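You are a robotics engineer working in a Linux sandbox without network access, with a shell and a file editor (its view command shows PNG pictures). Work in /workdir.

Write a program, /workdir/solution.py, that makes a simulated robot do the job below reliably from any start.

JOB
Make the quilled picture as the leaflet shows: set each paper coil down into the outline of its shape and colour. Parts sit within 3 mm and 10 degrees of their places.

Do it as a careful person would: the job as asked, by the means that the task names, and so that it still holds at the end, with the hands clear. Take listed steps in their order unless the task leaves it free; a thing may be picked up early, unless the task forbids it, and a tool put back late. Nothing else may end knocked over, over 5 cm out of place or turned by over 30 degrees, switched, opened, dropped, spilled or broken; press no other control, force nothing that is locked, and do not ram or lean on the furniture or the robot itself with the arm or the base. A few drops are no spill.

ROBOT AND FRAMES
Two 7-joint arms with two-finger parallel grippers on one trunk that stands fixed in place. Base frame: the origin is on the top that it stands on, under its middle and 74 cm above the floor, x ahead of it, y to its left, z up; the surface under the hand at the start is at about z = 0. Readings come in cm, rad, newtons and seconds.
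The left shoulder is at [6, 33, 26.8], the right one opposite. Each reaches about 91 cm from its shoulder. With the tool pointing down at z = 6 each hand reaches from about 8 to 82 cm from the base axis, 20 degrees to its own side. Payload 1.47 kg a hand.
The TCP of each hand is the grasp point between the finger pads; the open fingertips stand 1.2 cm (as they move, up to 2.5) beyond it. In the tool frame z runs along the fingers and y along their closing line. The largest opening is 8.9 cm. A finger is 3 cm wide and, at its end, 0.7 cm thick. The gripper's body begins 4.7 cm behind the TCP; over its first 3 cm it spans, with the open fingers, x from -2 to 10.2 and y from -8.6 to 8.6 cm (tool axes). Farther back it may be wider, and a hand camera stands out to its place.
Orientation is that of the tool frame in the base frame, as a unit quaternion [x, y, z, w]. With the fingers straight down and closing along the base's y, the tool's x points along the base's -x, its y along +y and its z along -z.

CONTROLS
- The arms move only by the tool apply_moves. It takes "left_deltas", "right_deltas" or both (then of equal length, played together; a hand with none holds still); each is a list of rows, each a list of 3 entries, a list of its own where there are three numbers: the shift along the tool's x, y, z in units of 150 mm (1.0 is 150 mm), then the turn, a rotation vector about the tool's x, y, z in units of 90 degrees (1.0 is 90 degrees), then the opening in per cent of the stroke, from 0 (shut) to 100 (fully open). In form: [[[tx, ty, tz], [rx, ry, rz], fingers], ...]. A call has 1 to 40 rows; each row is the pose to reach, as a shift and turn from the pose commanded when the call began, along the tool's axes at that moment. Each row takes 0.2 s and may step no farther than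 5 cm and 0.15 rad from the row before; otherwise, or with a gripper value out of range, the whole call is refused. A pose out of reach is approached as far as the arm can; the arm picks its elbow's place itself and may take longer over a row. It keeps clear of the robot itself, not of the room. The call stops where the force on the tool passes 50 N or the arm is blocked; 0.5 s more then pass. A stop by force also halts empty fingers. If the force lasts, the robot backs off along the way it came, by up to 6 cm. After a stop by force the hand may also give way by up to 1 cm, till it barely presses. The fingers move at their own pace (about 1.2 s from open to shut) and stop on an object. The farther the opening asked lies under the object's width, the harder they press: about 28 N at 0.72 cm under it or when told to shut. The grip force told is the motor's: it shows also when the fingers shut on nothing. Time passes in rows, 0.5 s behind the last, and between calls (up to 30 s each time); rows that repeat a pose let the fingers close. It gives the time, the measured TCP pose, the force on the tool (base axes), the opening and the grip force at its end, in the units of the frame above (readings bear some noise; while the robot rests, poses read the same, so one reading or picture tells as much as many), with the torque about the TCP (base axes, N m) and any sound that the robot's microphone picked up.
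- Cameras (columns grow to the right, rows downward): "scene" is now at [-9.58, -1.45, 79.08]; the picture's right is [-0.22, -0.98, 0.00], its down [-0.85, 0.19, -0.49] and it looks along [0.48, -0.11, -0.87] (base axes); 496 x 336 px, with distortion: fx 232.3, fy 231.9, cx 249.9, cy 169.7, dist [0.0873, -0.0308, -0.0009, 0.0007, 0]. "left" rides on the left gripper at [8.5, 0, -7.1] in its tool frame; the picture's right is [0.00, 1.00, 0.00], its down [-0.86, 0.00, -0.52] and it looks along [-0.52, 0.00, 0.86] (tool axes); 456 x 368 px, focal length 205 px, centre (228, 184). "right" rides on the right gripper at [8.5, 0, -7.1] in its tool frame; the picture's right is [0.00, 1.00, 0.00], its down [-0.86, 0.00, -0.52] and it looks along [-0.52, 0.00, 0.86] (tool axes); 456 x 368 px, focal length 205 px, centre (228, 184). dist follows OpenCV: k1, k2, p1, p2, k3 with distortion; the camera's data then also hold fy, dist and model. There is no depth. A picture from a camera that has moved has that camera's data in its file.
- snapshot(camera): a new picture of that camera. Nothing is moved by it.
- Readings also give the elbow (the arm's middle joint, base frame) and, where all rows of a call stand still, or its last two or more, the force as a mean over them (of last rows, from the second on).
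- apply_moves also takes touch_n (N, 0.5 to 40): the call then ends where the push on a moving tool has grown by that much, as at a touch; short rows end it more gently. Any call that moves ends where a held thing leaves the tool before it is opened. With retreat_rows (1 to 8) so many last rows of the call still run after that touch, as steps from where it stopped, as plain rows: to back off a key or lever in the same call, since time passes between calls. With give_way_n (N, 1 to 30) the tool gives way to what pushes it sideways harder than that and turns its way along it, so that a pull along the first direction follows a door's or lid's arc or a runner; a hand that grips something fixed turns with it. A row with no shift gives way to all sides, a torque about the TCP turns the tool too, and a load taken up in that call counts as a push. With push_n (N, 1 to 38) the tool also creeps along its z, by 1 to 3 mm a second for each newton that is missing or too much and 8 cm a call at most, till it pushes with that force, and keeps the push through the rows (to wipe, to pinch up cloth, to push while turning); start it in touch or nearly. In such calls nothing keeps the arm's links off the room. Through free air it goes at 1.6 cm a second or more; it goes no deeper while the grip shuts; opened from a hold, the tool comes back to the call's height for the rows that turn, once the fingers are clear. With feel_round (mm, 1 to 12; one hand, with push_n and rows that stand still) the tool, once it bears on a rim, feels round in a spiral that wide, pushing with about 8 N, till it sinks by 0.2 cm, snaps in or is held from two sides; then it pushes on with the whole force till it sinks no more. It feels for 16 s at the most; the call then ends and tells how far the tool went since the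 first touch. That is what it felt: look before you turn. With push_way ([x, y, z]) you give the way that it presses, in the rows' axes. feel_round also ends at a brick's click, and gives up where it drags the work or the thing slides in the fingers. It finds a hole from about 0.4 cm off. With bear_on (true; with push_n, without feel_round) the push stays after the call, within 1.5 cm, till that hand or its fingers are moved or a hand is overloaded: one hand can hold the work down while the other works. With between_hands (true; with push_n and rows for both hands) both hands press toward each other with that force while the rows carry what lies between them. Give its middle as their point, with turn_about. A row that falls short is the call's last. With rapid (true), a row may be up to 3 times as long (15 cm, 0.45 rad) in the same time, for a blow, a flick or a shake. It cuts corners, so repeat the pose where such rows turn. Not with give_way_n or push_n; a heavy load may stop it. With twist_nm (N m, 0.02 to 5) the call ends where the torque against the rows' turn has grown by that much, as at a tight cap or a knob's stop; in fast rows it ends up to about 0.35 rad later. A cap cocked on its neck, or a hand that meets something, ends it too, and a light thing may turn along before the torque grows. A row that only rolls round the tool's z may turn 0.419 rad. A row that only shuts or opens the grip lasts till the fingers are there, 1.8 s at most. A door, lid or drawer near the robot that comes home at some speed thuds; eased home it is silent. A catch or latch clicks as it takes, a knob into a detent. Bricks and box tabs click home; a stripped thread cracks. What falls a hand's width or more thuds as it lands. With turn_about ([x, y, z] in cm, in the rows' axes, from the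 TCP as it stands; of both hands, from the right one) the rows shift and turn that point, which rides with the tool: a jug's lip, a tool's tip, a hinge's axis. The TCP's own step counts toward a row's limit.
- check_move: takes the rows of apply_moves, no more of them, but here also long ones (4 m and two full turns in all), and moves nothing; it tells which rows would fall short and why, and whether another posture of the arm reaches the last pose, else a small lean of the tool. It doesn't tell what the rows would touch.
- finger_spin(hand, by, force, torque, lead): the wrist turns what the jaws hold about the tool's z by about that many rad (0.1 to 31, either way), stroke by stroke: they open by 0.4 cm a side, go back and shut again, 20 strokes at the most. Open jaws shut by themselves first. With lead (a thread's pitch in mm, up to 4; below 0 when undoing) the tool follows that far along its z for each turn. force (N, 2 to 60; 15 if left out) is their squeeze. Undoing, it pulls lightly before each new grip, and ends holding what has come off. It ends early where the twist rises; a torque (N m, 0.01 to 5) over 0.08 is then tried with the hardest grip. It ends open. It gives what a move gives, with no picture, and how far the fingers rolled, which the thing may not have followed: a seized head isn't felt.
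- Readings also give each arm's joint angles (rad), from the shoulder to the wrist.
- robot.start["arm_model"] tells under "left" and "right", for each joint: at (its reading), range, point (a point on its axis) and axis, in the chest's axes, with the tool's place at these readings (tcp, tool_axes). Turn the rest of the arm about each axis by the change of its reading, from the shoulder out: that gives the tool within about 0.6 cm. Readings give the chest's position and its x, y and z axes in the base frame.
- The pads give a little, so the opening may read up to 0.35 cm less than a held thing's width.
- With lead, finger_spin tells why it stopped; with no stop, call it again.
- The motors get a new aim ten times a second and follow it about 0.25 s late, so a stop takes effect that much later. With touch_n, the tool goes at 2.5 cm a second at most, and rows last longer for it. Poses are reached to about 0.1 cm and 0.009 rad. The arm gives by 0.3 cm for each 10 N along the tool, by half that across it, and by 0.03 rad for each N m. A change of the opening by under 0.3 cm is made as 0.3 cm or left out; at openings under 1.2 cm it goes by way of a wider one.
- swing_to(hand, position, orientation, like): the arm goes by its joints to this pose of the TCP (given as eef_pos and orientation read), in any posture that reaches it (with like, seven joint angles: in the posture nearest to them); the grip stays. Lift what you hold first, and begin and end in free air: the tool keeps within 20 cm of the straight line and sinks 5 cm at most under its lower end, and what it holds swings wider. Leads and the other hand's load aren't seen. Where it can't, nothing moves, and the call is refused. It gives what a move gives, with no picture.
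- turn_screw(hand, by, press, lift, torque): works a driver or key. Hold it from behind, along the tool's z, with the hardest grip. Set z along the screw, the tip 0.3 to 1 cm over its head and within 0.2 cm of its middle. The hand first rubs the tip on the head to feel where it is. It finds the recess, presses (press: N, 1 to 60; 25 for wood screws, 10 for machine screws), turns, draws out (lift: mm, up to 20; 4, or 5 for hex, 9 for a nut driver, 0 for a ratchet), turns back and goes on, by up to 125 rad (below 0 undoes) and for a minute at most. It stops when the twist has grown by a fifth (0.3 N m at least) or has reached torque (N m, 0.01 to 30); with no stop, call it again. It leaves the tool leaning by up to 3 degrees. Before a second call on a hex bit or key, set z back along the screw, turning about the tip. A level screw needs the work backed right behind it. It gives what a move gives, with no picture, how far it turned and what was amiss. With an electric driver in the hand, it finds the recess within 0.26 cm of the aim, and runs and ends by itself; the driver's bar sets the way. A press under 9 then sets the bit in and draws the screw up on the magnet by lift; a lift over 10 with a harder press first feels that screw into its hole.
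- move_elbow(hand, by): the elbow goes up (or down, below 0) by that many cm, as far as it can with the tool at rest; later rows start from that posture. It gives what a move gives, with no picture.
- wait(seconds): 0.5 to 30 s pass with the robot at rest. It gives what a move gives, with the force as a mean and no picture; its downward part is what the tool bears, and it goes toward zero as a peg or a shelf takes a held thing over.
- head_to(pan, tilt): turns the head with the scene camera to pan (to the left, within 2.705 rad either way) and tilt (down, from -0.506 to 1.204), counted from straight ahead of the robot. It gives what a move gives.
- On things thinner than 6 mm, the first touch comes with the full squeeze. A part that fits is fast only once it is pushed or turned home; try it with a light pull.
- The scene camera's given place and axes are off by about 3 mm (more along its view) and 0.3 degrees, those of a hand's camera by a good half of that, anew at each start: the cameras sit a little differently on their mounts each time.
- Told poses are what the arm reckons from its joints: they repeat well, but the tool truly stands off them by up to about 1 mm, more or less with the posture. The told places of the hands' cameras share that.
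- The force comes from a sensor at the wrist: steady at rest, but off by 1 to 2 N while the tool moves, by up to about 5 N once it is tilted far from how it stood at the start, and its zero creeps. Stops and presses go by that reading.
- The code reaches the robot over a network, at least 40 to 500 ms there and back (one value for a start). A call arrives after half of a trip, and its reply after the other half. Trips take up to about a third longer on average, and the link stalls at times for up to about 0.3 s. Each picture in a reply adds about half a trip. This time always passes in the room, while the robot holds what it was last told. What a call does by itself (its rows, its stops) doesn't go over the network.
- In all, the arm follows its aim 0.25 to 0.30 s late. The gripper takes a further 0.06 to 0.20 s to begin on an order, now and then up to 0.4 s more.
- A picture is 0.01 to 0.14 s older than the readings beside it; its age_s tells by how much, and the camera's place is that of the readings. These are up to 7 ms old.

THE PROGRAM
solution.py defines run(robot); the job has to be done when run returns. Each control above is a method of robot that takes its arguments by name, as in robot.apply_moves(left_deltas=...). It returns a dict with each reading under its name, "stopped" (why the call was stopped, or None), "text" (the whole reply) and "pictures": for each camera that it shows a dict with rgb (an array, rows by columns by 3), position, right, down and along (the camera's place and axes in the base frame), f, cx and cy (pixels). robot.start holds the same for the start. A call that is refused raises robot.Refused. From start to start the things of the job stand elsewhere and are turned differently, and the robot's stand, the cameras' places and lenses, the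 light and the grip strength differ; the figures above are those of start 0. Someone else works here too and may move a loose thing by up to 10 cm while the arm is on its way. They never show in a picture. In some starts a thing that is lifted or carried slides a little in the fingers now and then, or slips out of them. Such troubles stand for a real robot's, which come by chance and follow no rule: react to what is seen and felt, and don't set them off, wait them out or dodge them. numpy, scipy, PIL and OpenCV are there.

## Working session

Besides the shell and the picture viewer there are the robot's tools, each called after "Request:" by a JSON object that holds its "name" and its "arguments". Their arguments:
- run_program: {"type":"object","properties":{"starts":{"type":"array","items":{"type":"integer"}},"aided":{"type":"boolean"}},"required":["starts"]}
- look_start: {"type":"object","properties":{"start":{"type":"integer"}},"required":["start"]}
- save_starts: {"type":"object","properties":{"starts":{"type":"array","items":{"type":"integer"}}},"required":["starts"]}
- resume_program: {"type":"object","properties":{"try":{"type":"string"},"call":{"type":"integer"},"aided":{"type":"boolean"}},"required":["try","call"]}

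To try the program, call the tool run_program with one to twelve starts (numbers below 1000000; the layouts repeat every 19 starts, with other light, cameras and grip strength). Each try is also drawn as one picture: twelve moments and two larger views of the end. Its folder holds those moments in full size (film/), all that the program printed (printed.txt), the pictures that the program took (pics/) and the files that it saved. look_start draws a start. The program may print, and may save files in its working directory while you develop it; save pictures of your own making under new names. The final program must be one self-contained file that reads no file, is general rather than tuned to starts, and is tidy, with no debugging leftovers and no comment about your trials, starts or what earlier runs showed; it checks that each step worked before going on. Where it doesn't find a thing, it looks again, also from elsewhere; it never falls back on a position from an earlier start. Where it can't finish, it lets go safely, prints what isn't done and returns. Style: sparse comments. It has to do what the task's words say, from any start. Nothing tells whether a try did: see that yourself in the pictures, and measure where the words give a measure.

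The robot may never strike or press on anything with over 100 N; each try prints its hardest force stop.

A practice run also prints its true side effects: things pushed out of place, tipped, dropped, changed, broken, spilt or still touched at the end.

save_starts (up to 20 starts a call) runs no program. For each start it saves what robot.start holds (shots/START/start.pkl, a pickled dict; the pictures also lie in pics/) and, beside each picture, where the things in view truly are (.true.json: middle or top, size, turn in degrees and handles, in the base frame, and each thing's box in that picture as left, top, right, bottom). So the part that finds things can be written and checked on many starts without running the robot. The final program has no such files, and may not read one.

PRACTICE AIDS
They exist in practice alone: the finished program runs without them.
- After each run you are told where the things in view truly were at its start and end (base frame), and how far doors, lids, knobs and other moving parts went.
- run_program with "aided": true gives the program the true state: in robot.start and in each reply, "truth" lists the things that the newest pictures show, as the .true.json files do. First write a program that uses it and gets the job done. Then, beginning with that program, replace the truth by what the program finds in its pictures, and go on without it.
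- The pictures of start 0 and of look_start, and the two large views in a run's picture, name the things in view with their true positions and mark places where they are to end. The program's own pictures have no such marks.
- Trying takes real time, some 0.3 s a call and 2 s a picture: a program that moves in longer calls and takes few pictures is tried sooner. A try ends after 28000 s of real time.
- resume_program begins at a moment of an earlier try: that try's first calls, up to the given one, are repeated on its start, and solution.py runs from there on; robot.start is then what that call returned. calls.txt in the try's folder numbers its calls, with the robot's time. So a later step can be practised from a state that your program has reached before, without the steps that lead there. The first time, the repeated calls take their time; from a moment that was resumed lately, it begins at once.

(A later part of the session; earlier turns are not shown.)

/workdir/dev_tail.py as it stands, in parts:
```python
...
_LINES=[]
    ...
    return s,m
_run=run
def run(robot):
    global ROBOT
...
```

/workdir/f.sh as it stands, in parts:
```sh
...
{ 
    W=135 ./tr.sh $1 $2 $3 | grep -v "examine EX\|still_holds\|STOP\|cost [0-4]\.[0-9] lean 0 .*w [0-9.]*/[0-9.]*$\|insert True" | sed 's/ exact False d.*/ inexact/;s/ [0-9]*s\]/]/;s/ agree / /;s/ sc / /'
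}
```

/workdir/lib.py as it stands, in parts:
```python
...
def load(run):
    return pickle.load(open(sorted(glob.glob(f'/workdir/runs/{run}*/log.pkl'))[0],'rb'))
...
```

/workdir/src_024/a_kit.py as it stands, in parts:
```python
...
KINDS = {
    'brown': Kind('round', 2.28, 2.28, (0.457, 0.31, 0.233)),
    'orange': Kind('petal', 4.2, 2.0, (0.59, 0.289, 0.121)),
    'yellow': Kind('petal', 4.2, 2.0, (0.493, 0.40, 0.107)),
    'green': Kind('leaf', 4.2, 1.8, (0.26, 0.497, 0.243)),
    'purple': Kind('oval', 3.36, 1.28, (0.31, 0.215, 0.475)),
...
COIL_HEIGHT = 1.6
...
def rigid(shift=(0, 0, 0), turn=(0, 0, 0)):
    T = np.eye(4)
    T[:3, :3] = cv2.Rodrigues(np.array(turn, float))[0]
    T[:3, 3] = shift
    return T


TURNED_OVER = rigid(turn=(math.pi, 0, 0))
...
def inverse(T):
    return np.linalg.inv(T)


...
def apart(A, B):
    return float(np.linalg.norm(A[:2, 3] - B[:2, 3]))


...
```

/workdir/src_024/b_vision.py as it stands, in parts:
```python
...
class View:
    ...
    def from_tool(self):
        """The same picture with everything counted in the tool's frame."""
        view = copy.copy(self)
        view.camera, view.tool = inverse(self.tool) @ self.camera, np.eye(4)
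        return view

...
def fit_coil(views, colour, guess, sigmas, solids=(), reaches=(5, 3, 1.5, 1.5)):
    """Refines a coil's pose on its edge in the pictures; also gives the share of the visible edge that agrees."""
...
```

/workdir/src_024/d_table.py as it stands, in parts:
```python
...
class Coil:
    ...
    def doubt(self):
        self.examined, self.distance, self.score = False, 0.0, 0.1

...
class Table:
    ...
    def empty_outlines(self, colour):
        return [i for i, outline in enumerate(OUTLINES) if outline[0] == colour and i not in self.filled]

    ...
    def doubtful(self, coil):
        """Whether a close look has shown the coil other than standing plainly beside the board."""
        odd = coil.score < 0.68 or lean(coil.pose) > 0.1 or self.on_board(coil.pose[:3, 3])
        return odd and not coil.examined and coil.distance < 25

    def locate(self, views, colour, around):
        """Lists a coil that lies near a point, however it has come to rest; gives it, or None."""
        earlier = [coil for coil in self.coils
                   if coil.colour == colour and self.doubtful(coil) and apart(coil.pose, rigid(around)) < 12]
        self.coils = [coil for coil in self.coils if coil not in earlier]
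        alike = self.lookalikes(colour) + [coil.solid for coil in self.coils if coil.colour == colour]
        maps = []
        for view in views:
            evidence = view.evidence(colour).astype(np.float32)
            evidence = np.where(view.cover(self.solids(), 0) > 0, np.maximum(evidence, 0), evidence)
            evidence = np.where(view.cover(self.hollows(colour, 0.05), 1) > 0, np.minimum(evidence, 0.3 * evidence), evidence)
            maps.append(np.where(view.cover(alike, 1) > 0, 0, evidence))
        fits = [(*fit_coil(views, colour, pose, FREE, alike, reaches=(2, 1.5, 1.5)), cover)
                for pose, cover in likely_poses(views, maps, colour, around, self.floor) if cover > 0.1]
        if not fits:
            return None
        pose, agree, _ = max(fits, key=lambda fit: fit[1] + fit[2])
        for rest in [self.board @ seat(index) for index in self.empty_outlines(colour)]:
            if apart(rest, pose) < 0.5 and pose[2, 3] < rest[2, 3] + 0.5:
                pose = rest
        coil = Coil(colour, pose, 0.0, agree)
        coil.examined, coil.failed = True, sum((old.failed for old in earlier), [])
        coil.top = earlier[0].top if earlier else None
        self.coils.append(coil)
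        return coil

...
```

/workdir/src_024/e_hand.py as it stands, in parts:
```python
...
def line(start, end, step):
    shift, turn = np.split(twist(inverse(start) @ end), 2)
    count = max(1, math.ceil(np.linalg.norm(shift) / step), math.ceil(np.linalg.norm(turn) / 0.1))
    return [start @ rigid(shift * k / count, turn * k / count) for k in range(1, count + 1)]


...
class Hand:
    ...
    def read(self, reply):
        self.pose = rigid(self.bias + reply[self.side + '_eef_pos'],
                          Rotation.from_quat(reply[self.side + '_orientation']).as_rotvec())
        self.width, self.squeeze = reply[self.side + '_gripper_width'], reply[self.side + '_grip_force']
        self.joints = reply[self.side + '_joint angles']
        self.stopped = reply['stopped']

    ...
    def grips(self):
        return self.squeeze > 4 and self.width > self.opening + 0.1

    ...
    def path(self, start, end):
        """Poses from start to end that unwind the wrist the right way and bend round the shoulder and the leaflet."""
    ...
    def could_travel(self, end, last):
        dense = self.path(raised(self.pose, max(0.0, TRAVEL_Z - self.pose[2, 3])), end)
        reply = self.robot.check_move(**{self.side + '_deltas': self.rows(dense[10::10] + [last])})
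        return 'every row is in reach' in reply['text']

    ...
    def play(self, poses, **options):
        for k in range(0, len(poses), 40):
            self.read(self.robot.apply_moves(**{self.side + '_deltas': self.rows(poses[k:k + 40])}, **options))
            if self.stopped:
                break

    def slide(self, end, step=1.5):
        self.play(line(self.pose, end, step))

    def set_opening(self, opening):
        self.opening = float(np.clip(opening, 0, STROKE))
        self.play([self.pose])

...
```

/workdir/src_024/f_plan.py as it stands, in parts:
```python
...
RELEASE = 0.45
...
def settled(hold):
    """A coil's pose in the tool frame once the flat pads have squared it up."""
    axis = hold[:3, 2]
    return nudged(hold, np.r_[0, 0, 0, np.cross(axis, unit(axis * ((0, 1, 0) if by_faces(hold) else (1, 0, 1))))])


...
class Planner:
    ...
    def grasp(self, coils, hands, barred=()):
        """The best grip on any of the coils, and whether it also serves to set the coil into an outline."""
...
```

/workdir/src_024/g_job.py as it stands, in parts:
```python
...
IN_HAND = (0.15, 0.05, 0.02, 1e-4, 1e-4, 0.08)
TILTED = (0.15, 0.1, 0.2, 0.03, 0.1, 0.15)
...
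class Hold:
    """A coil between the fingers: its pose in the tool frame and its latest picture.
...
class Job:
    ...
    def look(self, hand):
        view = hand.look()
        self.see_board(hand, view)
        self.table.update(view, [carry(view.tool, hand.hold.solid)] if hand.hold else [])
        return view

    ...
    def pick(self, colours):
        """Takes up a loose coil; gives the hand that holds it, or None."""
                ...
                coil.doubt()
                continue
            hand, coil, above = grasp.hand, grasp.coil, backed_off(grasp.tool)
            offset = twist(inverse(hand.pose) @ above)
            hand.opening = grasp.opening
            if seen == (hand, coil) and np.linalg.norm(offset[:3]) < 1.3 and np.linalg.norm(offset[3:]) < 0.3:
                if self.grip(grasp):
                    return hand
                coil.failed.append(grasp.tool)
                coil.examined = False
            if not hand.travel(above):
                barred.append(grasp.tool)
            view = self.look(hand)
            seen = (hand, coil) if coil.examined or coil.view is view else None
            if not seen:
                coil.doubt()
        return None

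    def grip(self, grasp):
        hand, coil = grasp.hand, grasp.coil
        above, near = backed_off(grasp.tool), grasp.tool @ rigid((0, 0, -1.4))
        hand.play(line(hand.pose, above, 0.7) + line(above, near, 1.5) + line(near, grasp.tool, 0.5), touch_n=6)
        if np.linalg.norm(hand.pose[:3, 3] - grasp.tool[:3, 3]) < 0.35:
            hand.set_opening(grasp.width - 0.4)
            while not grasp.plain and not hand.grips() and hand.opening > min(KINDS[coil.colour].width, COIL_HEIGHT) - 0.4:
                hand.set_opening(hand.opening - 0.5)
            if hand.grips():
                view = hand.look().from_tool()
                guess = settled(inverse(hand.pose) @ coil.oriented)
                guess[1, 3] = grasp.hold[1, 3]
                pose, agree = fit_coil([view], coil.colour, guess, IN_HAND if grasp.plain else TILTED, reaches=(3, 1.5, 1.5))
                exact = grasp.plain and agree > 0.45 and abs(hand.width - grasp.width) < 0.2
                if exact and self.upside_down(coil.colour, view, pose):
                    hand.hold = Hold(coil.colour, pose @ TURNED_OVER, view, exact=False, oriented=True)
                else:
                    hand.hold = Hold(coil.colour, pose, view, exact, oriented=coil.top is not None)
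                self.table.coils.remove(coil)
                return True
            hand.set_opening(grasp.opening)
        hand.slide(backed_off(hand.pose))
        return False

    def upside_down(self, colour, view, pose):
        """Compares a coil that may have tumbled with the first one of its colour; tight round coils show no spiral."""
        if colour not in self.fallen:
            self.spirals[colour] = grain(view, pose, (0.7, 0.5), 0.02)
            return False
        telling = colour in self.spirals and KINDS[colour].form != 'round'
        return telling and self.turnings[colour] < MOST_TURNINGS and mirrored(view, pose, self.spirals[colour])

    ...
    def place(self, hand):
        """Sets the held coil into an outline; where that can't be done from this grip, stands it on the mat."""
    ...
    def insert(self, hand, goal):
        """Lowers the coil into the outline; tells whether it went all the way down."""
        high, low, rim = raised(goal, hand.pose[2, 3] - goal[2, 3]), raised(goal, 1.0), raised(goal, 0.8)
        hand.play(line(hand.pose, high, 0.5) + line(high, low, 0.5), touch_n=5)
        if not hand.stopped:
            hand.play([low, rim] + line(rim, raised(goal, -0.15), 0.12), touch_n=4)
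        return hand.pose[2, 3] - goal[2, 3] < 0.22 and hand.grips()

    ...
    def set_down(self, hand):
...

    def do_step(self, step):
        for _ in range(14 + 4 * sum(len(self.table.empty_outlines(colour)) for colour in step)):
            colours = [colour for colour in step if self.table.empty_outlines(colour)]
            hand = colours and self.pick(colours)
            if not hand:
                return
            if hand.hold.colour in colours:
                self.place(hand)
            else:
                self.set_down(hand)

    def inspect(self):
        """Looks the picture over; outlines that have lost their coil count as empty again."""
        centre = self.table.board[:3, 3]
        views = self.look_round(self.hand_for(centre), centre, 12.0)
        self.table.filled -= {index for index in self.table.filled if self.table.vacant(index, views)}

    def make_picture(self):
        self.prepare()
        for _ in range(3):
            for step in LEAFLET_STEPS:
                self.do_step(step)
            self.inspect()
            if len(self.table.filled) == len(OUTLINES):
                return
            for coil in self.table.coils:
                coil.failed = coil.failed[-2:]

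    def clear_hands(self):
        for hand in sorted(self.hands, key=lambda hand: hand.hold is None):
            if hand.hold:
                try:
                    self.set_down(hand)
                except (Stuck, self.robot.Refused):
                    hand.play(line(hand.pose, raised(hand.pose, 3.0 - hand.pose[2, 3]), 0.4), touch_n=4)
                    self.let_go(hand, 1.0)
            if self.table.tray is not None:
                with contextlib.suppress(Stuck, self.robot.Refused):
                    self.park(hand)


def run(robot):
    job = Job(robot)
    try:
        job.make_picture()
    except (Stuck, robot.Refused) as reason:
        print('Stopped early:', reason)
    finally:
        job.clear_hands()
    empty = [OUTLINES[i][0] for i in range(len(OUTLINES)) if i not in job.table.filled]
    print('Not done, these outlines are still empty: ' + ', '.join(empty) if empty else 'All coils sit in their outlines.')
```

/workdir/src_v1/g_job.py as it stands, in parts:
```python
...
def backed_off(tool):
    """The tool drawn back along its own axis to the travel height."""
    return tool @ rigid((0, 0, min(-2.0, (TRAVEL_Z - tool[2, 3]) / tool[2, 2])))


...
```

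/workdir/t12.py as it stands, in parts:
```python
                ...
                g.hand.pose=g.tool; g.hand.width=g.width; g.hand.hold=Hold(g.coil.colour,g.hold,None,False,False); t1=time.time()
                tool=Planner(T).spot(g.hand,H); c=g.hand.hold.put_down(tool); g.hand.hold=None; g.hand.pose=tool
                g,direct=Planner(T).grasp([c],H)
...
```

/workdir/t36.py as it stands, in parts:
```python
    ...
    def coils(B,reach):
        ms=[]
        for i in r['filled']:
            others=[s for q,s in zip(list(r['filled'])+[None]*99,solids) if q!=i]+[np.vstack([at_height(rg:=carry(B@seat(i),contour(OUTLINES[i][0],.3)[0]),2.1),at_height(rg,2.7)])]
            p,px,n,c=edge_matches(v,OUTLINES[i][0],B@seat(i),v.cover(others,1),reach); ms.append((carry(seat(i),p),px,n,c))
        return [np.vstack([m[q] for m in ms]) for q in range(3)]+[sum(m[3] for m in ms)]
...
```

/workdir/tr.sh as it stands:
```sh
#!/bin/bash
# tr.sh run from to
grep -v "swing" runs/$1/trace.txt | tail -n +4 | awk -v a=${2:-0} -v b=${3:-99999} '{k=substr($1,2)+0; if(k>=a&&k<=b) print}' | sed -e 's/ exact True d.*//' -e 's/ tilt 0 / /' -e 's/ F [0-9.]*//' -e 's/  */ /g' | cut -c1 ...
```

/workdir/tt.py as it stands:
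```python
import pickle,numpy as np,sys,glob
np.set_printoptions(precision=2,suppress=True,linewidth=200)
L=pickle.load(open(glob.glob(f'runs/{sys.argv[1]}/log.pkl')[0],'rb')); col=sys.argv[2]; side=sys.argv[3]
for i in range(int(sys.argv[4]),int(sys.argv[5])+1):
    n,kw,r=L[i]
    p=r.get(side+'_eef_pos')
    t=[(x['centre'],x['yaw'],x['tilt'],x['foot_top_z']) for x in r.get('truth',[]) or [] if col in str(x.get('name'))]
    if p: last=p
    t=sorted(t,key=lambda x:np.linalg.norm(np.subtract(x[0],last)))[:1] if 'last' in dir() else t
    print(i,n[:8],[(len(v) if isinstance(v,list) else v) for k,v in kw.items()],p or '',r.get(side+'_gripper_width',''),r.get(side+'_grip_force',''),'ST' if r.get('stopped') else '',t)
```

Request:
{"name": "run_program", "arguments": {"starts": [5,8,11,14], "aided": true}}

```text
start 5: the program ran to its end; ended at 1392 s after 887 calls; force stops 0; side effects: none; picture: runs/024_start5/film.png
truly, at the start (base frame, cm): framed quilling board middle [33.8, -2.7, 1.6], turned -91.0 degrees; brown round coil middle [37.8, 31.1, 1.3], turned -94.0 degrees; orange petal coil middle [29.7, -36.6, 1.3], turned 113.0 degrees; yellow petal coil middle [47.7, 15.6, 1.3], turned -95.0 degrees; orange petal coil middle [44.4, 23.8, 1.3], turned 106.0 degrees; yellow petal coil middle [30.7, 16.8, 1.3], turned -96.0 degrees; orange petal coil middle [36.7, -29.5, 1.3], turned 89.0 degrees; yellow petal coil middle [36.5, -36.7, 1.3], turned -82.0 degrees; orange petal coil middle [42.2, -19.8, 1.3], turned 10.0 degrees; yellow petal coil middle [33.8, -22.8, 1.3], turned 14.0 degrees; green leaf coil middle [37.5, 16.7, 1.3], turned 78.0 degrees; green leaf coil middle [24.0, 24.2, 1.3], turned -72.0 degrees; purple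 oval coil middle [43.5, -29.6, 1.3], turned 67.0 degrees; blue wing coil middle [20.7, -22.0, 1.3], turned -106.0 degrees; blue wing coil middle [47.2, -11.1, 1.3], turned -103.0 degrees; pink wing coil middle [37.6, 23.9, 1.3], turned -105.0 degrees
truly, at the end (base frame, cm): framed quilling board middle [33.8, -2.7, 1.6], turned -91.0 degrees; brown round coil middle [35.9, 2.1, 2.9], turned -146.0 degrees; orange petal coil middle [37.3, -1.7, 2.9], turned -69.0 degrees; yellow petal coil middle [32.2, 3.6, 2.9], turned 156.0 degrees; orange petal coil middle [34.4, 5.8, 2.9], turned 112.0 degrees; yellow petal coil middle [34.3, -1.6, 2.9], turned -115.0 degrees; orange petal coil middle [32.1, 0.6, 2.9], turned -159.0 degrees; yellow petal coil middle [39.5, 0.4, 2.9], turned -23.0 degrees; orange petal coil middle [39.6, 3.5, 2.9], turned 21.0 degrees; yellow petal coil middle [37.5, 5.7, 2.9], turned 66.0 degrees; green leaf coil middle [27.4, 5.1, 2.9], turned 74.0 degrees; green leaf coil middle [27.2, -0.9, 2.9], turned 104.0 degrees; purple oval coil middle [37.6, -9.4, 2.9], turned 164.0 degrees; blue wing coil middle [38.3, -12.4, 2.9], turned -78.0 degrees; blue wing coil middle [39.8, -7.2, 2.9], turned 46.0 degrees; pink wing coil middle [35.4, -11.0, 2.9], turned -144.0 degrees
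[395 615s] STOP apply_moves stopped in row 3 (left hand): the held thing left the tool; the commanded pose is now the measured one
All coils sit in their outlines.
{'EXAMINE': 16, 'LOST': 2, 'MISS': 1, 'NOT SEATED': 1, 'SHORT': 1, 'SLID': 3, 'set_down': 38, '] swing': 6, 'FLIPPED': 12} sim 1392s cpu 109s calls 888

start 8: the program ran to its end; ended at 1444 s after 878 calls; force stops 0; side effects: none; picture: runs/024_start8/film.png
truly, at the start (base frame, cm): framed quilling board middle [34.5, 6.0, 1.6], turned -90.0 degrees; brown round coil middle [37.9, 39.9, 1.3], turned -93.0 degrees; orange petal coil middle [31.1, -27.9, 1.3], turned 114.0 degrees; yellow petal coil middle [47.8, 16.0, 1.3], turned -102.0 degrees; orange petal coil middle [44.7, 32.7, 1.3], turned 107.0 degrees; yellow petal coil middle [30.2, 22.6, 1.3], turned 16.0 degrees; orange petal coil middle [37.9, -20.7, 1.3], turned 90.0 degrees; yellow petal coil middle [37.9, -27.9, 1.3], turned -81.0 degrees; orange petal coil middle [46.7, -14.2, 1.3], turned 113.0 degrees; yellow petal coil middle [31.1, -13.5, 1.3], turned -87.0 degrees; green leaf coil middle [41.7, 27.2, 1.3], turned -37.0 degrees; green leaf coil middle [24.3, 32.7, 1.3], turned -71.0 degrees; purple oval coil middle [44.7, -20.7, 1.3], turned 68.0 degrees; blue wing coil middle [22.9, -22.8, 1.3], turned 68.0 degrees; blue wing coil middle [37.9, -13.5, 1.3], turned 109.0 degrees; pink wing coil middle [37.9, 32.7, 1.3], turned -104.0 degrees
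truly, at the end (base frame, cm): framed quilling board middle [34.5, 6.0, 1.6], turned -90.0 degrees; brown round coil middle [36.6, 10.8, 2.9], turned 177.0 degrees; orange petal coil middle [38.0, 7.1, 2.9], turned -67.0 degrees; yellow petal coil middle [40.2, 9.3, 2.9], turned -23.0 degrees; orange petal coil middle [40.2, 12.3, 2.9], turned 22.0 degrees; yellow petal coil middle [32.9, 12.3, 2.9], turned 157.0 degrees; orange petal coil middle [32.8, 9.3, 2.9], turned -158.0 degrees; yellow petal coil middle [34.9, 7.2, 2.9], turned -113.0 degrees; orange petal coil middle [35.0, 14.6, 2.9], turned 112.0 degrees; yellow petal coil middle [38.0, 14.5, 2.9], turned 68.0 degrees; green leaf coil middle [27.9, 7.7, 2.9], turned 105.0 degrees; green leaf coil middle [27.9, 13.7, 2.9], turned 75.0 degrees; purple oval coil middle [38.5, -0.6, 2.9], turned 165.0 degrees; blue wing coil middle [40.7, 1.7, 2.9], turned 47.0 degrees; blue wing coil middle [39.2, -3.6, 2.9], turned -77.0 degrees; pink wing coil middle [36.3, -2.3, 2.9], turned -143.0 degrees
All coils sit in their outlines.
{'EXAMINE': 15, 'MISS': 2, 'set_down': 38, '] swing': 10, 'FLIPPED': 14} sim 1444s cpu 115s calls 879

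start 11: the program ran to its end; ended at 1470 s after 937 calls; force stops 0; side effects: none; picture: runs/024_start11/film.png
truly, at the start (base frame, cm): framed quilling board middle [34.7, -7.3, 1.6], turned -91.0 degrees; brown round coil middle [38.8, 26.5, 1.3], turned -94.0 degrees; orange petal coil middle [30.6, -41.1, 1.3], turned 113.0 degrees; yellow petal coil middle [47.2, 8.9, 1.3], turned 21.0 degrees; orange petal coil middle [45.4, 19.2, 1.3], turned 106.0 degrees; yellow petal coil middle [31.7, 12.3, 1.3], turned -97.0 degrees; orange petal coil middle [37.6, -34.1, 1.3], turned 89.0 degrees; yellow petal coil middle [37.4, -41.3, 1.3], turned -82.0 degrees; orange petal coil middle [47.3, -23.8, 1.3], turned -23.0 degrees; yellow petal coil middle [30.9, -26.7, 1.3], turned -88.0 degrees; green leaf coil middle [40.3, 11.5, 1.3], turned -92.0 degrees; green leaf coil middle [25.0, 19.6, 1.3], turned -72.0 degrees; purple oval coil middle [44.4, -34.2, 1.3], turned 67.0 degrees; blue wing coil middle [25.7, -30.6, 1.3], turned -129.0 degrees; blue wing coil middle [42.6, -29.3, 1.3], turned -151.0 degrees; pink wing coil middle [38.6, 19.3, 1.3], turned -105.0 degrees
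truly, at the end (base frame, cm): framed quilling board middle [34.7, -7.3, 1.6], turned -91.0 degrees; brown round coil middle [36.9, -2.6, 2.9], turned 174.0 degrees; orange petal coil middle [38.3, -6.2, 2.9], turned -68.0 degrees; yellow petal coil middle [38.3, 1.1, 2.9], turned 67.0 degrees; orange petal coil middle [35.4, 1.2, 2.9], turned 112.0 degrees; yellow petal coil middle [33.2, -1.0, 2.9], turned 156.0 degrees; orange petal coil middle [33.0, -4.0, 2.9], turned -159.0 degrees; yellow petal coil middle [40.5, -4.1, 2.9], turned -23.0 degrees; orange petal coil middle [40.5, -1.0, 2.9], turned 22.0 degrees; yellow petal coil middle [35.3, -6.2, 2.9], turned -114.0 degrees; green leaf coil middle [28.3, 0.5, 2.9], turned -107.0 degrees; green leaf coil middle [28.2, -5.5, 2.9], turned 104.0 degrees; purple oval coil middle [38.6, -13.9, 2.9], turned 164.0 degrees; blue wing coil middle [39.1, -17.0, 2.9], turned -78.0 degrees; blue wing coil middle [40.7, -11.7, 2.9], turned 46.0 degrees; pink wing coil middle [36.3, -15.6, 2.9], turned -144.0 degrees
All coils sit in their outlines.
{'FAILED': 1, 'EXAMINE': 15, 'MISS': 1, 'set_down': 43, '] swing': 4, 'FLIPPED': 14} sim 1470s cpu 115s calls 938

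start 14: the program ran to its end; ended at 1319 s after 799 calls; force stops 0; side effects: none; picture: runs/024_start14/film.png
truly, at the start (base frame, cm): framed quilling board middle [34.6, -7.3, 1.6], turned -91.0 degrees; brown round coil middle [38.4, 26.6, 1.3], turned -94.0 degrees; orange petal coil middle [30.8, -41.1, 1.3], turned 113.0 degrees; yellow petal coil middle [45.0, 12.1, 1.3], turned -71.0 degrees; orange petal coil middle [45.1, 19.3, 1.3], turned 107.0 degrees; yellow petal coil middle [31.4, 12.3, 1.3], turned -96.0 degrees; orange petal coil middle [37.7, -34.0, 1.3], turned 89.0 degrees; yellow petal coil middle [37.6, -41.2, 1.3], turned -82.0 degrees; orange petal coil middle [48.3, -2.8, 1.3], turned -82.0 degrees; yellow petal coil middle [31.0, -26.7, 1.3], turned -88.0 degrees; green leaf coil middle [39.5, 9.7, 1.3], turned -71.0 degrees; green leaf coil middle [24.7, 19.6, 1.3], turned -72.0 degrees; purple oval coil middle [44.5, -34.1, 1.3], turned 68.0 degrees; blue wing coil middle [25.5, -29.6, 1.3], turned -113.0 degrees; blue wing coil middle [36.8, -23.7, 1.3], turned -150.0 degrees; pink wing coil middle [38.3, 19.4, 1.3], turned -104.0 degrees
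truly, at the end (base frame, cm): framed quilling board middle [34.6, -7.3, 1.6], turned -91.0 degrees; brown round coil middle [36.7, -2.4, 2.9], turned 170.0 degrees; orange petal coil middle [40.4, -1.0, 2.9], turned 21.0 degrees; yellow petal coil middle [38.3, 1.2, 2.9], turned 66.0 degrees; orange petal coil middle [35.2, 1.2, 2.9], turned 112.0 degrees; yellow petal coil middle [33.0, -0.9, 2.9], turned 157.0 degrees; orange petal coil middle [33.0, -3.9, 2.9], turned -158.0 degrees; yellow petal coil middle [40.3, -4.0, 2.9], turned -22.0 degrees; orange petal coil middle [38.2, -6.2, 2.9], turned -68.0 degrees; yellow petal coil middle [35.1, -6.1, 2.9], turned -114.0 degrees; green leaf coil middle [28.1, -5.5, 2.9], turned 105.0 degrees; green leaf coil middle [28.2, 0.4, 2.9], turned -105.0 degrees; purple oval coil middle [38.5, -13.9, 2.9], turned 164.0 degrees; blue wing coil middle [40.7, -11.7, 2.9], turned 47.0 degrees; blue wing coil middle [39.2, -16.9, 2.9], turned -78.0 degrees; pink wing coil middle [36.4, -15.6, 2.9], turned -144.0 degrees
All coils sit in their outlines.
{'EXAMINE': 10, 'MISS': 2, 'SLID': 2, 'set_down': 35, '] swing': 5, 'FLIPPED': 11} sim 1319s cpu 89s calls 800
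```

```bash
cd /workdir; cat > c.sh <<'E'
W=140 ./tr.sh $1 $2 $3 | grep -v "examine EX\|insert True\|displacement [a-z]* \[[^]]*\] [0-9.]*$" | sed -e 's/ [0-9]*s\]/]/' -e 's/ at \[[^]]*\]//' -e 's/ exact False.*/ inexact/' -e 's/\[[0-9]*\] set_down \(left\|right\) \[[^]]*\] lean/down/' -e 's/\[[0-9]*\] locate \([a-z]*\) \[[^]]*\]/->/' -e 's/ turn -\?[0-9]*//;s/ yaw -\?[0-9]*//;s/ sc [0-9.]*//;s/ lean 0 / /;s/grip True \(left\|right\)/g/;s/ agree / /;s/ w [0-9.]*\// w/;s/could_travel.*/unreach/' | awk '/mirrored/{sub(/^\[[0-9]*\] mirrored/,""); m=$0; next} /\] g /{printf "\n"} {printf "%s%s ", $0,m; m=""}' | grep "down\|MISS\|no \|FAIL"
E
bash c.sh 024_start8; bash c.sh 024_start11; python3 - <<'E'
import pickle
for s in (5,8,11,14):
    L=pickle.load(open(f'/workdir/runs/024_start{s}/log.pkl','rb'))
    t=[r for n,k,r in L if n=='snapshot'][-1]['truth']; print(s,[(x['name'][:3],x['tilt']) for x in t])
E
```

```text
[43] g orange cost 0.0 w1.99 inexact FLIPPED [0.36, 0.99] down 46 
[55] g orange cost 0.0 w1.99 inexact FLIPPED [0.43, 0.72] down 49 -> tilt 89 0.93 
[76] g orange cost 0.0 w1.99 inexact FLIPPED [0.47, 0.75] down 49 
[87] g orange cost 0.6 w1.99 inexact FLIPPED [0.39, 0.72] down 46 
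[98] g orange cost 0.0 w1.99 inexact down 54 [112] locate orange NONE 
[117] g orange cost 0.0 w1.99 inexact down 54 -> tilt 89 0.99 
[136] g orange tilt 89 cost 0.1 w1.61 inexact down 54 
[147] g orange cost 0.0 w1.99 no [0.76, 0.36] 
[162] g orange cost 0.0 w1.87 inexact down 54 -> tilt 90 0.97 
[181] g orange tilt 90 cost 0.1 w1.61 inexact down 54 
[205] g orange tilt 89 cost 1.2 w1.61 inexact down 54 
[238] g orange tilt 90 cost 0.1 w1.61 inexact down 54 
[264] g yellow cost 1.7 w1.99 inexact FLIPPED [0.5, 0.99] down 46 
[276] g yellow cost 0.6 w1.99 inexact FLIPPED [0.43, 0.74] down 49 
[287] g yellow cost 0.6 w1.99 inexact FLIPPED [0.51, 0.7] down 46 
[298] g yellow cost 8.1 w1.99 inexact FLIPPED [0.48, 0.7] down 53 -> tilt 89 0.90 
[320] g yellow tilt 89 cost 0.7 w1.61 inexact down 54 [334] locate yellow NONE 
[341] g yellow cost 0.9 w1.99 no [0.73, 0.4] 
[367] g yellow cost 0.0 w1.99 inexact down 54 -> tilt 89 0.92 
[388] g yellow tilt 89 cost 0.3 w1.61 inexact down 54 
[423] g yellow tilt 89 cost 0.2 w1.61 inexact down 54 
[451] g green cost 0.0 w1.80 inexact FLIPPED [0.43, 0.98] down 46 
[462] g green cost 0.0 w1.80 inexact down 53 -> tilt 89 0.98 
[484] g green cost 7.1 lean 10 w1.85 inexact down 1 
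[494] g green cost 0.0 w1.80 inexact FLIPPED [0.38, 0.81] down 49 
[507] g green cost 0.0 w1.80 inexact down 54 -> tilt 90 0.97 
[529] g green tilt 89 cost 10.5 w4.15 inexact down 60 
[542] g green cost 0.0 w1.80 no [0.84, 0.37] 
[557] g green tilt 90 cost 14.2 w4.15 inexact down 60 
[582] g purple cost 0.2 w1.27 inexact FLIPPED [0.31, 0.97] down 49 -> tilt 90 0.97 
[601] g purple tilt 90 cost 10.8 w3.41 inexact down 60 
[614] g purple cost 0.0 w1.27 no [0.46, 0.29] 
[629] g pink cost 0.0 w1.61 inexact FLIPPED [0.45, 0.93] down 46 -> tilt 90 0.91 
[648] g blue cost 0.0 w2.09 inexact FLIPPED [0.5, 0.98] down 49 
[660] g pink cost 0.0 w1.61 inexact FLIPPED [0.34, 0.5] down 49 -> tilt 90 0.96 
[679] g pink tilt 90 cost 0.1 w1.61 inexact down 54 
[690] g pink cost 0.0 w1.61 no [0.61, 0.45] [694] insert False pink dz 0.49 MISS [699] insert False pink dz 0.44 MISS 
[714] g blue cost 0.0 w2.09 inexact down 54 -> tilt 90 0.98 
[735] g blue tilt 90 cost 0.0 w1.61 inexact down 54 
[746] g blue cost 0.6 w2.09 no [0.74, 0.41] 
[759] g pink tilt 90 cost 0.1 w1.61 inexact down 54 
[785] g blue cost 2.4 lean 6 w2.11 inexact down 5 
[825] g red cost 0.5 lean 6 w1.68 inexact down 6 
[853] g red cost 1.1 lean 14 w1.73 inexact down 12 
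[45] g orange cost 0.0 w1.98 inexact FLIPPED [0.48, 0.99] down 46 
[57] g orange cost 0.0 w1.98 inexact FLIPPED [0.44, 0.78] down 46 
[68] g orange cost 0.0 w1.98 inexact FLIPPED [0.44, 0.75] down 46 -> tilt 89 0.95 
[87] g orange cost 6.3 w1.98 inexact FLIPPED [0.41, 0.7] down 54 
[100] g orange cost 0.0 w1.98 inexact down 54 
[115] g orange cost 0.0 w1.98 inexact down 54 -> tilt 90 0.94 
[137] g orange tilt 90 cost 0.1 w1.60 inexact down 54 
[150] g orange cost 0.0 w1.98 no [0.7, 0.5] 
[163] g orange tilt 89 cost 0.3 w1.60 inexact down 54 
[189] g orange cost 0.6 w1.98 inexact down 53 -> tilt 90 0.94 
[208] g orange tilt 90 cost 0.1 w1.60 inexact down 54 
[234] g orange cost 0.0 w1.98 inexact down 54 -> tilt 89 0.96 
[256] g orange tilt 89 cost 0.2 w1.60 inexact down 54 
[282] g yellow cost 0.6 w1.98 inexact FLIPPED [0.44, 0.98] down 46 
[294] g yellow cost 0.6 w1.98 inexact FLIPPED [0.42, 0.78] down 51 
[305] g yellow cost 0.6 w1.98 inexact FLIPPED [0.46, 0.83] down 46 
[317] g yellow cost 6.0 w1.98 inexact FLIPPED [0.42, 0.73] down 53 -> tilt 88 0.90 
[338] g yellow cost 0.0 w1.98 inexact down 54 -> tilt 89 0.93 
[357] g yellow tilt 89 cost 0.4 w1.60 inexact down 54 
[368] g yellow cost 0.6 w1.98 no [0.74, 0.43] 
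[381] g yellow tilt 88 cost 0.5 w1.60 inexact down 54 
[406] g yellow cost 0.0 w1.98 inexact down 54 [418] grip False right yellow cost 0.6 w3.07 FAILED -> tilt 89 0.88 
[431] g yellow cost 0.0 w1.98 inexact down 54 
[442] g yellow cost 0.6 w2.43 inexact down 0 [455] locate yellow NONE 
[460] g yellow cost 0.6 w2.43 inexact down 0 
[470] g yellow cost 0.6 w2.40 inexact down 0 -> tilt 89 0.93 
[488] g yellow tilt 89 cost 0.2 w1.60 inexact down 54 
[512] g yellow tilt 89 cost 2.8 w1.60 inexact down 53 
[523] g yellow cost 0.6 w1.98 [527] insert False yellow dz 0.36 MISS 
[542] g green cost 0.0 w1.79 inexact FLIPPED [0.3, 0.98] down 46 
[555] g green cost 1.2 w1.79 inexact FLIPPED [0.24, 0.61] down 46 
[566] g green cost 0.4 w1.79 inexact down 53 -> tilt 90 0.99 
[588] g green cost 0.0 w1.79 inexact down 54 -> tilt 89 1.00 
[612] g green tilt 90 cost 16.0 w1.60 inexact down 54 
[625] g green cost 0.0 w1.79 no [0.68, 0.28] 
[640] g green tilt 89 cost 16.1 w1.60 inexact down 54 
[666] g purple cost 0.0 w1.28 inexact FLIPPED [0.36, 0.97] down 46 -> tilt 88 0.88 
[685] g purple tilt 88 cost 10.0 w3.36 inexact down 60 
[696] g purple cost 0.0 w1.28 no [0.58, 0.31] 
[711] g pink cost 0.0 w1.60 inexact FLIPPED [0.47, 0.91] down 46 
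[722] g blue cost 0.0 w2.08 inexact FLIPPED [0.52, 0.99] down 46 -> tilt 90 0.92 
[740] g pink cost 0.0 w1.60 inexact FLIPPED [0.29, 0.52] down 46 -> tilt 90 0.94 
[759] g pink tilt 90 cost 0.0 w1.60 inexact down 53 
[770] g pink cost 0.0 w1.60 no [0.54, 0.3] 
[784] g blue cost 0.0 w2.08 inexact down 54 -> tilt 89 0.99 
[805] g blue tilt 89 cost 0.3 w1.60 inexact down 54 
[816] g blue cost 0.0 w2.08 no [0.83, 0.44] 
[829] g pink tilt 90 cost 0.0 w1.60 inexact down 53 
[855] g blue cost 3.6 lean 6 w2.18 inexact down 4 
[910] g red cost 0.7 lean 12 w1.66 inexact down 10 
5 [('fra', 0), ('bro', 0), ('ora', 180), ('yel', 0), ('ora', 0), ('yel', 180), ('ora', 180), ('yel', 180), ('ora', 180), ('yel', 180), ('gre', 180), ('gre', 180), ('pur', 180), ('blu', 0), ('blu', 180), ('pin', 0)]
8 [('fra', 0), ('bro', 0), ('ora', 180), ('yel', 180), ('ora', 180), ('yel', 180), ('ora', 180), ('yel', 0), ('ora', 180), ('yel', 180), ('gre', 180), ('gre', 180), ('pur', 180), ('blu', 0), ('blu', 180), ('pin', 180)]
11 [('fra', 0), ('bro', 0), ('ora', 180), ('yel', 180), ('ora', 180), ('yel', 180), ('ora', 180), ('yel', 180), ('ora', 0), ('yel', 0), ('gre', 180), ('gre', 180), ('pur', 180), ('blu', 0), ('blu', 180), ('pin', 180)]
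14 [('fra', 0), ('bro', 0), ('ora', 180), ('yel', 180), ('ora', 180), ('yel', 180), ('ora', 180), ('yel', 0), ('ora', 0), ('yel', 180), ('gre', 180), ('gre', 0), ('pur', 180), ('blu', 0), ('blu', 180), ('pin', 0)]
```

```bash
cd /workdir && W=170 ./tr.sh 024_start11 400 490; python3 tt.py 024_start11 yellow right 404 472 | grep -v "snap\|check" | awk '{k=$0; sub(/^[^(]*/,"",k); if(k!=p) print; p=k}'
```

```text
[406 656s] grip True right yellow at [ 34.6 -26.2 1.3] sc 0.86 cost 0.0 lean 0 turn 18 w 2.00/1.98 exact False d [-0.01 -0.13 -0.2 -0.06 0.14 -0.06]
[412 667s] set_down right [ 36.19 -44.29 7.8 ] lean 54
[418 676s] grip False right yellow at [ 35.82 -40.41 1.3 ] sc 0.70 cost 0.6 lean 0 turn 25 w 2.00/3.07 FAILED
[426 686s] locate yellow [ 35.98 -40.36 1.53] tilt 89 yaw 11 agree 0.88
[426 686s] examine EXAMINE yellow [ 35.96 -40.36 1.5 ]
[431 696s] grip True right yellow at [ 37.7 -33.83 1.3 ] sc 0.81 cost 0.0 lean 0 turn 23 w 2.00/1.98 exact False d [-0.9 -0.1 0.91 -0.08 0.27 0.17]
[437 707s] set_down right [ 35.42 -28.85 7.8 ] lean 54
[442 714s] grip True right yellow at [ 33.46 -25.55 1.3 ] sc 1.00 cost 0.6 lean 0 turn 13 w 2.00/2.43 exact False d [-3.55 -0.64 0.42 0. -0.01 1.94]
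[447 723s] set_down right [ 34.1 -25.1 7.84] lean 0
[455 733s] locate yellow NONE
[455 733s] examine EXAMINE yellow [ 33.12 -25.43 1.3 ]
[460 740s] grip True right yellow at [ 33.52 -25.24 1.3 ] sc 0.84 cost 0.6 lean 0 turn 23 w 2.00/2.43 exact False d [-2.16 0.18 0.39 0. -0.04 0.54]
[465 750s] set_down right [ 34.11 -25.23 7.84] lean 0
[470 756s] grip True right yellow at [ 33.22 -25.51 1.3 ] sc 0.71 cost 0.6 lean 0 turn 23 w 2.00/2.40 exact False d [ 0.29 0.39 0.4 0. 0.06 -0.86]
[475 765s] set_down right [ 33.88 -25.46 7.8 ] lean 0
[483 775s] locate yellow [ 34.09 -26.21 1.54] tilt 89 yaw 21 agree 0.93
[483 775s] examine EXAMINE yellow [ 34.08 -26.21 1.5 ]
[488 784s] grip True right yellow at [ 34.09 -26.21 1.54] tilt 89 sc 0.93 cost 0.2 lean 0 turn 8 w 1.60/1.60 exact False d [ 0.24 0.12 -0. -0.04 0.11 0.26]
404 apply_mo [6, 6] [34.4, -26.29, 4.14] 3.07 0.2  [([33.5, -26.8, 1.3], 32.0, 0, [0.5, 2.1])]
408 apply_mo [14, False] [36.11, -43.06, 7.81] 1.98 17.1  [([35.0, -40.8, 6.1], 0.0, 54, [4.8, 7.4])]
410 apply_mo [16, 4] [36.07, -43.0, 3.44] 1.98 17.2 ST [([35.0, -40.8, 1.8], 0.0, 54, [0.5, 3.0])]
411 apply_mo [1] [36.07, -42.99, 3.47] 2.18 0.1  [([34.9, -40.6, 1.6], -1.0, 48, [0.0, 3.1])]
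415 apply_mo [8, 6] [36.06, -40.36, 3.76] 3.07 0.0  [([34.9, -40.7, 1.6], 0.0, 58, [0.0, 3.1])]
416 apply_mo [1] [36.1, -40.37, 3.77] 1.6 0.2  [([34.7, -40.7, 1.3], 11.0, 90, [-0.2, 2.8])]
417 apply_mo [1] [36.09, -40.37, 3.76] 3.07 0.1  [([34.7, -40.7, 1.3], 11.0, 90, [0.0, 2.6])]
427 apply_mo [12, True] [37.57, -33.86, 7.75] 3.07 0.0  [([36.5, -34.3, 1.3], 22.0, 0, [0.5, 2.1])]
430 apply_mo [1] [37.62, -33.94, 4.25] 1.98 17.5  [([36.5, -34.4, 1.3], 21.0, 0, [0.5, 2.1])]
433 apply_mo [13, False] [34.62, -27.72, 7.82] 1.98 17.8  [([32.4, -26.3, 6.1], 29.0, 54, [4.8, 7.4])]
435 apply_mo [16, 4] [34.64, -27.7, 3.51] 1.98 17.5 ST [([32.5, -26.3, 1.7], 30.0, 54, [0.4, 3.0])]
436 apply_mo [1] [34.54, -27.65, 3.51] 2.18 0.1  [([32.2, -26.3, 1.6], 34.0, 49, [0.0, 3.1])]
437 apply_mo [7] [35.27, -28.92, 7.82] 2.18 0.1  [([32.2, -26.3, 1.6], 34.0, 48, [0.0, 3.1])]
441 apply_mo [1] [33.76, -25.38, 3.77] 2.43 20.7  [([32.2, -26.3, 1.6], 34.0, 47, [0.0, 3.1])]
443 apply_mo [7, False] [34.1, -25.14, 7.86] 2.43 20.6  [([32.6, -26.1, 5.7], 35.0, 47, [4.1, 7.2])]
445 apply_mo [16, 4] [33.99, -25.11, 3.74] 2.43 20.9 ST [([32.5, -26.1, 1.6], 36.0, 48, [0.0, 3.1])]
459 apply_mo [1] [33.74, -25.02, 3.76] 2.43 22.1  [([32.4, -26.0, 1.6], 37.0, 49, [0.0, 3.1])]
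461 apply_mo [7, False] [33.92, -25.24, 7.85] 2.43 22.2  [([32.5, -26.0, 5.6], 28.0, 49, [4.1, 7.2])]
463 apply_mo [16, 4] [33.97, -25.27, 3.77] 2.4 20.9 ST [([32.5, -26.0, 1.6], 28.0, 48, [0.0, 3.1])]
469 apply_mo [1] [33.53, -25.33, 3.74] 2.4 21.3  [([32.5, -25.9, 1.6], 30.0, 46, [0.0, 3.1])]
471 apply_mo [7, False] [33.7, -25.33, 7.86] 2.4 21.4  [([32.6, -25.8, 5.7], 21.0, 46, [4.1, 7.3])]
```

```bash
cd /workdir && cat > sub.py <<'E'
def sub(f,*pairs):
    s=open('/workdir/src/'+f).read()
    for a,b in pairs:
        assert s.count(a)==1,(f,a,s.count(a)); s=s.replace(a,b)
    open('/workdir/src/'+f,'w').write(s)
def cut(f,a,b,new):
    s=open('/workdir/src/'+f).read(); i=s.index(a); j=s.index(b,i) if b else len(s)
    open('/workdir/src/'+f,'w').write(s[:i]+new+s[j:])
E
python3 - <<'E'
import sys; sys.path.insert(0,'/workdir')
from sub import *
sub('d_table.py',('''        earlier = [coil for coil in self.coils
                   if coil.colour == colour and self.doubtful(coil) and apart(coil.pose, rigid(around)) < 12]
''','''        earlier = [coil for coil in self.coils
                   if coil.colour == colour and apart(coil.pose, rigid(around)) < (12 if self.doubtful(coil) else 2.0)]
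'''))
sub('g_job.py',("                coil.failed.append(grasp.tool)\n                coil.examined = False\n","                coil.failed.append(grasp.tool)\n                coil.doubt()\n"))
cut('g_job.py','    def grip(self, grasp):','    def upside_down','''    def grip(self, grasp):
        """Goes down and closes the fingers; tells whether they hold what was expected."""
        hand, coil = grasp.hand, grasp.coil
        above, near = backed_off(grasp.tool), grasp.tool @ rigid((0, 0, -1.4))
        hand.play(line(hand.pose, above, 0.7) + line(above, near, 1.5) + line(near, grasp.tool, 0.5), touch_n=6)
        if np.linalg.norm(hand.pose[:3, 3] - grasp.tool[:3, 3]) < 0.35:
            hand.set_opening(grasp.width - 0.4)
            while not grasp.plain and not hand.grips() and hand.opening > min(KINDS[coil.colour].width, COIL_HEIGHT) - 0.4:
                hand.set_opening(hand.opening - 0.5)
            if hand.grips() and (not grasp.plain or abs(hand.width - grasp.width) < 0.2):
                hand.hold = self.measure_hold(grasp)
                self.table.coils.remove(coil)
                return True
            hand.set_opening(max(grasp.opening, hand.width + RELEASE))
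        hand.slide(backed_off(hand.pose))
        return False

    def measure_hold(self, grasp):
        hand, coil = grasp.hand, grasp.coil
        view = hand.look().from_tool()
        guess = settled(inverse(hand.pose) @ coil.oriented)
        guess[1, 3] = grasp.hold[1, 3]
        pose, agree = fit_coil([view], coil.colour, guess, IN_HAND if grasp.plain else TILTED, reaches=(3, 1.5, 1.5))
        exact = grasp.plain and agree > 0.45
        if exact and self.upside_down(coil.colour, view, pose):
            return Hold(coil.colour, pose @ TURNED_OVER, view, exact=False, oriented=True)
        return Hold(coil.colour, pose, view, exact, oriented=coil.top is not None)

''')
cut('g_job.py','    def do_step(self, step):','    def inspect','''    def do_step(self, step):
        """Fills the outlines of one step of the leaflet; gives up after three fruitless attempts to get a coil."""
        fruitless = 0
        for _ in range(16 + 4 * sum(len(self.table.empty_outlines(colour)) for colour in step)):
            colours = [colour for colour in step if self.table.empty_outlines(colour)]
            if not colours or fruitless == 3:
                return
            hand = self.pick(colours)
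            if hand is None:
                fruitless += 1
                for coil in self.table.coils:
                    coil.failed = coil.failed[-2:]
            elif hand.hold.colour in colours:
                self.place(hand)
            else:
                self.set_down(hand)

''')
sub('g_job.py',('''                return
            for coil in self.table.coils:
                coil.failed = coil.failed[-2:]

    def clear_hands''','''                return

    def clear_hands'''),
("    except (Stuck, robot.Refused) as reason:\n        print('Stopped early:', reason)\n    finally:\n        job.clear_hands()\n","    except Exception as reason:\n        print('Stopped early:', repr(reason))\n    job.clear_hands()\n"))
E
python3 - <<'E'
s=open('/workdir/dev_tail.py').read()
s=s.replace("_run=run\n","""_mp=Job.make_picture
def _mp2(self):
    try: _mp(self)
    except Stuck: raise
    except Exception: _LINES.append(traceback.format_exc()); print('CRASH',traceback.format_exc()[-400:]); raise
Job.make_picture=_mp2
_run=run
""")
open('/workdir/dev_tail.py','w').write(s)
E
sed -i 's/spot(g.hand,H)/spot(g.hand,H,[])/' t12.py; python3 t12.py 3 | tail -3; rm -rf src_025; cp -r src src_025; python3 build.py devlog.py dev_tail.py
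```

```text
3 2.6 RELAY orange:r c15.6 w4.2+1.1 x0.5 lean0 turn-80 to [ 43. -13.] lean0 True 0.2s | RELAY green:l c7.1 w1.8+1.3 x-0.5 lean10 turn108 to [29. 27.] lean3 True 0.2s
1949 lines
```

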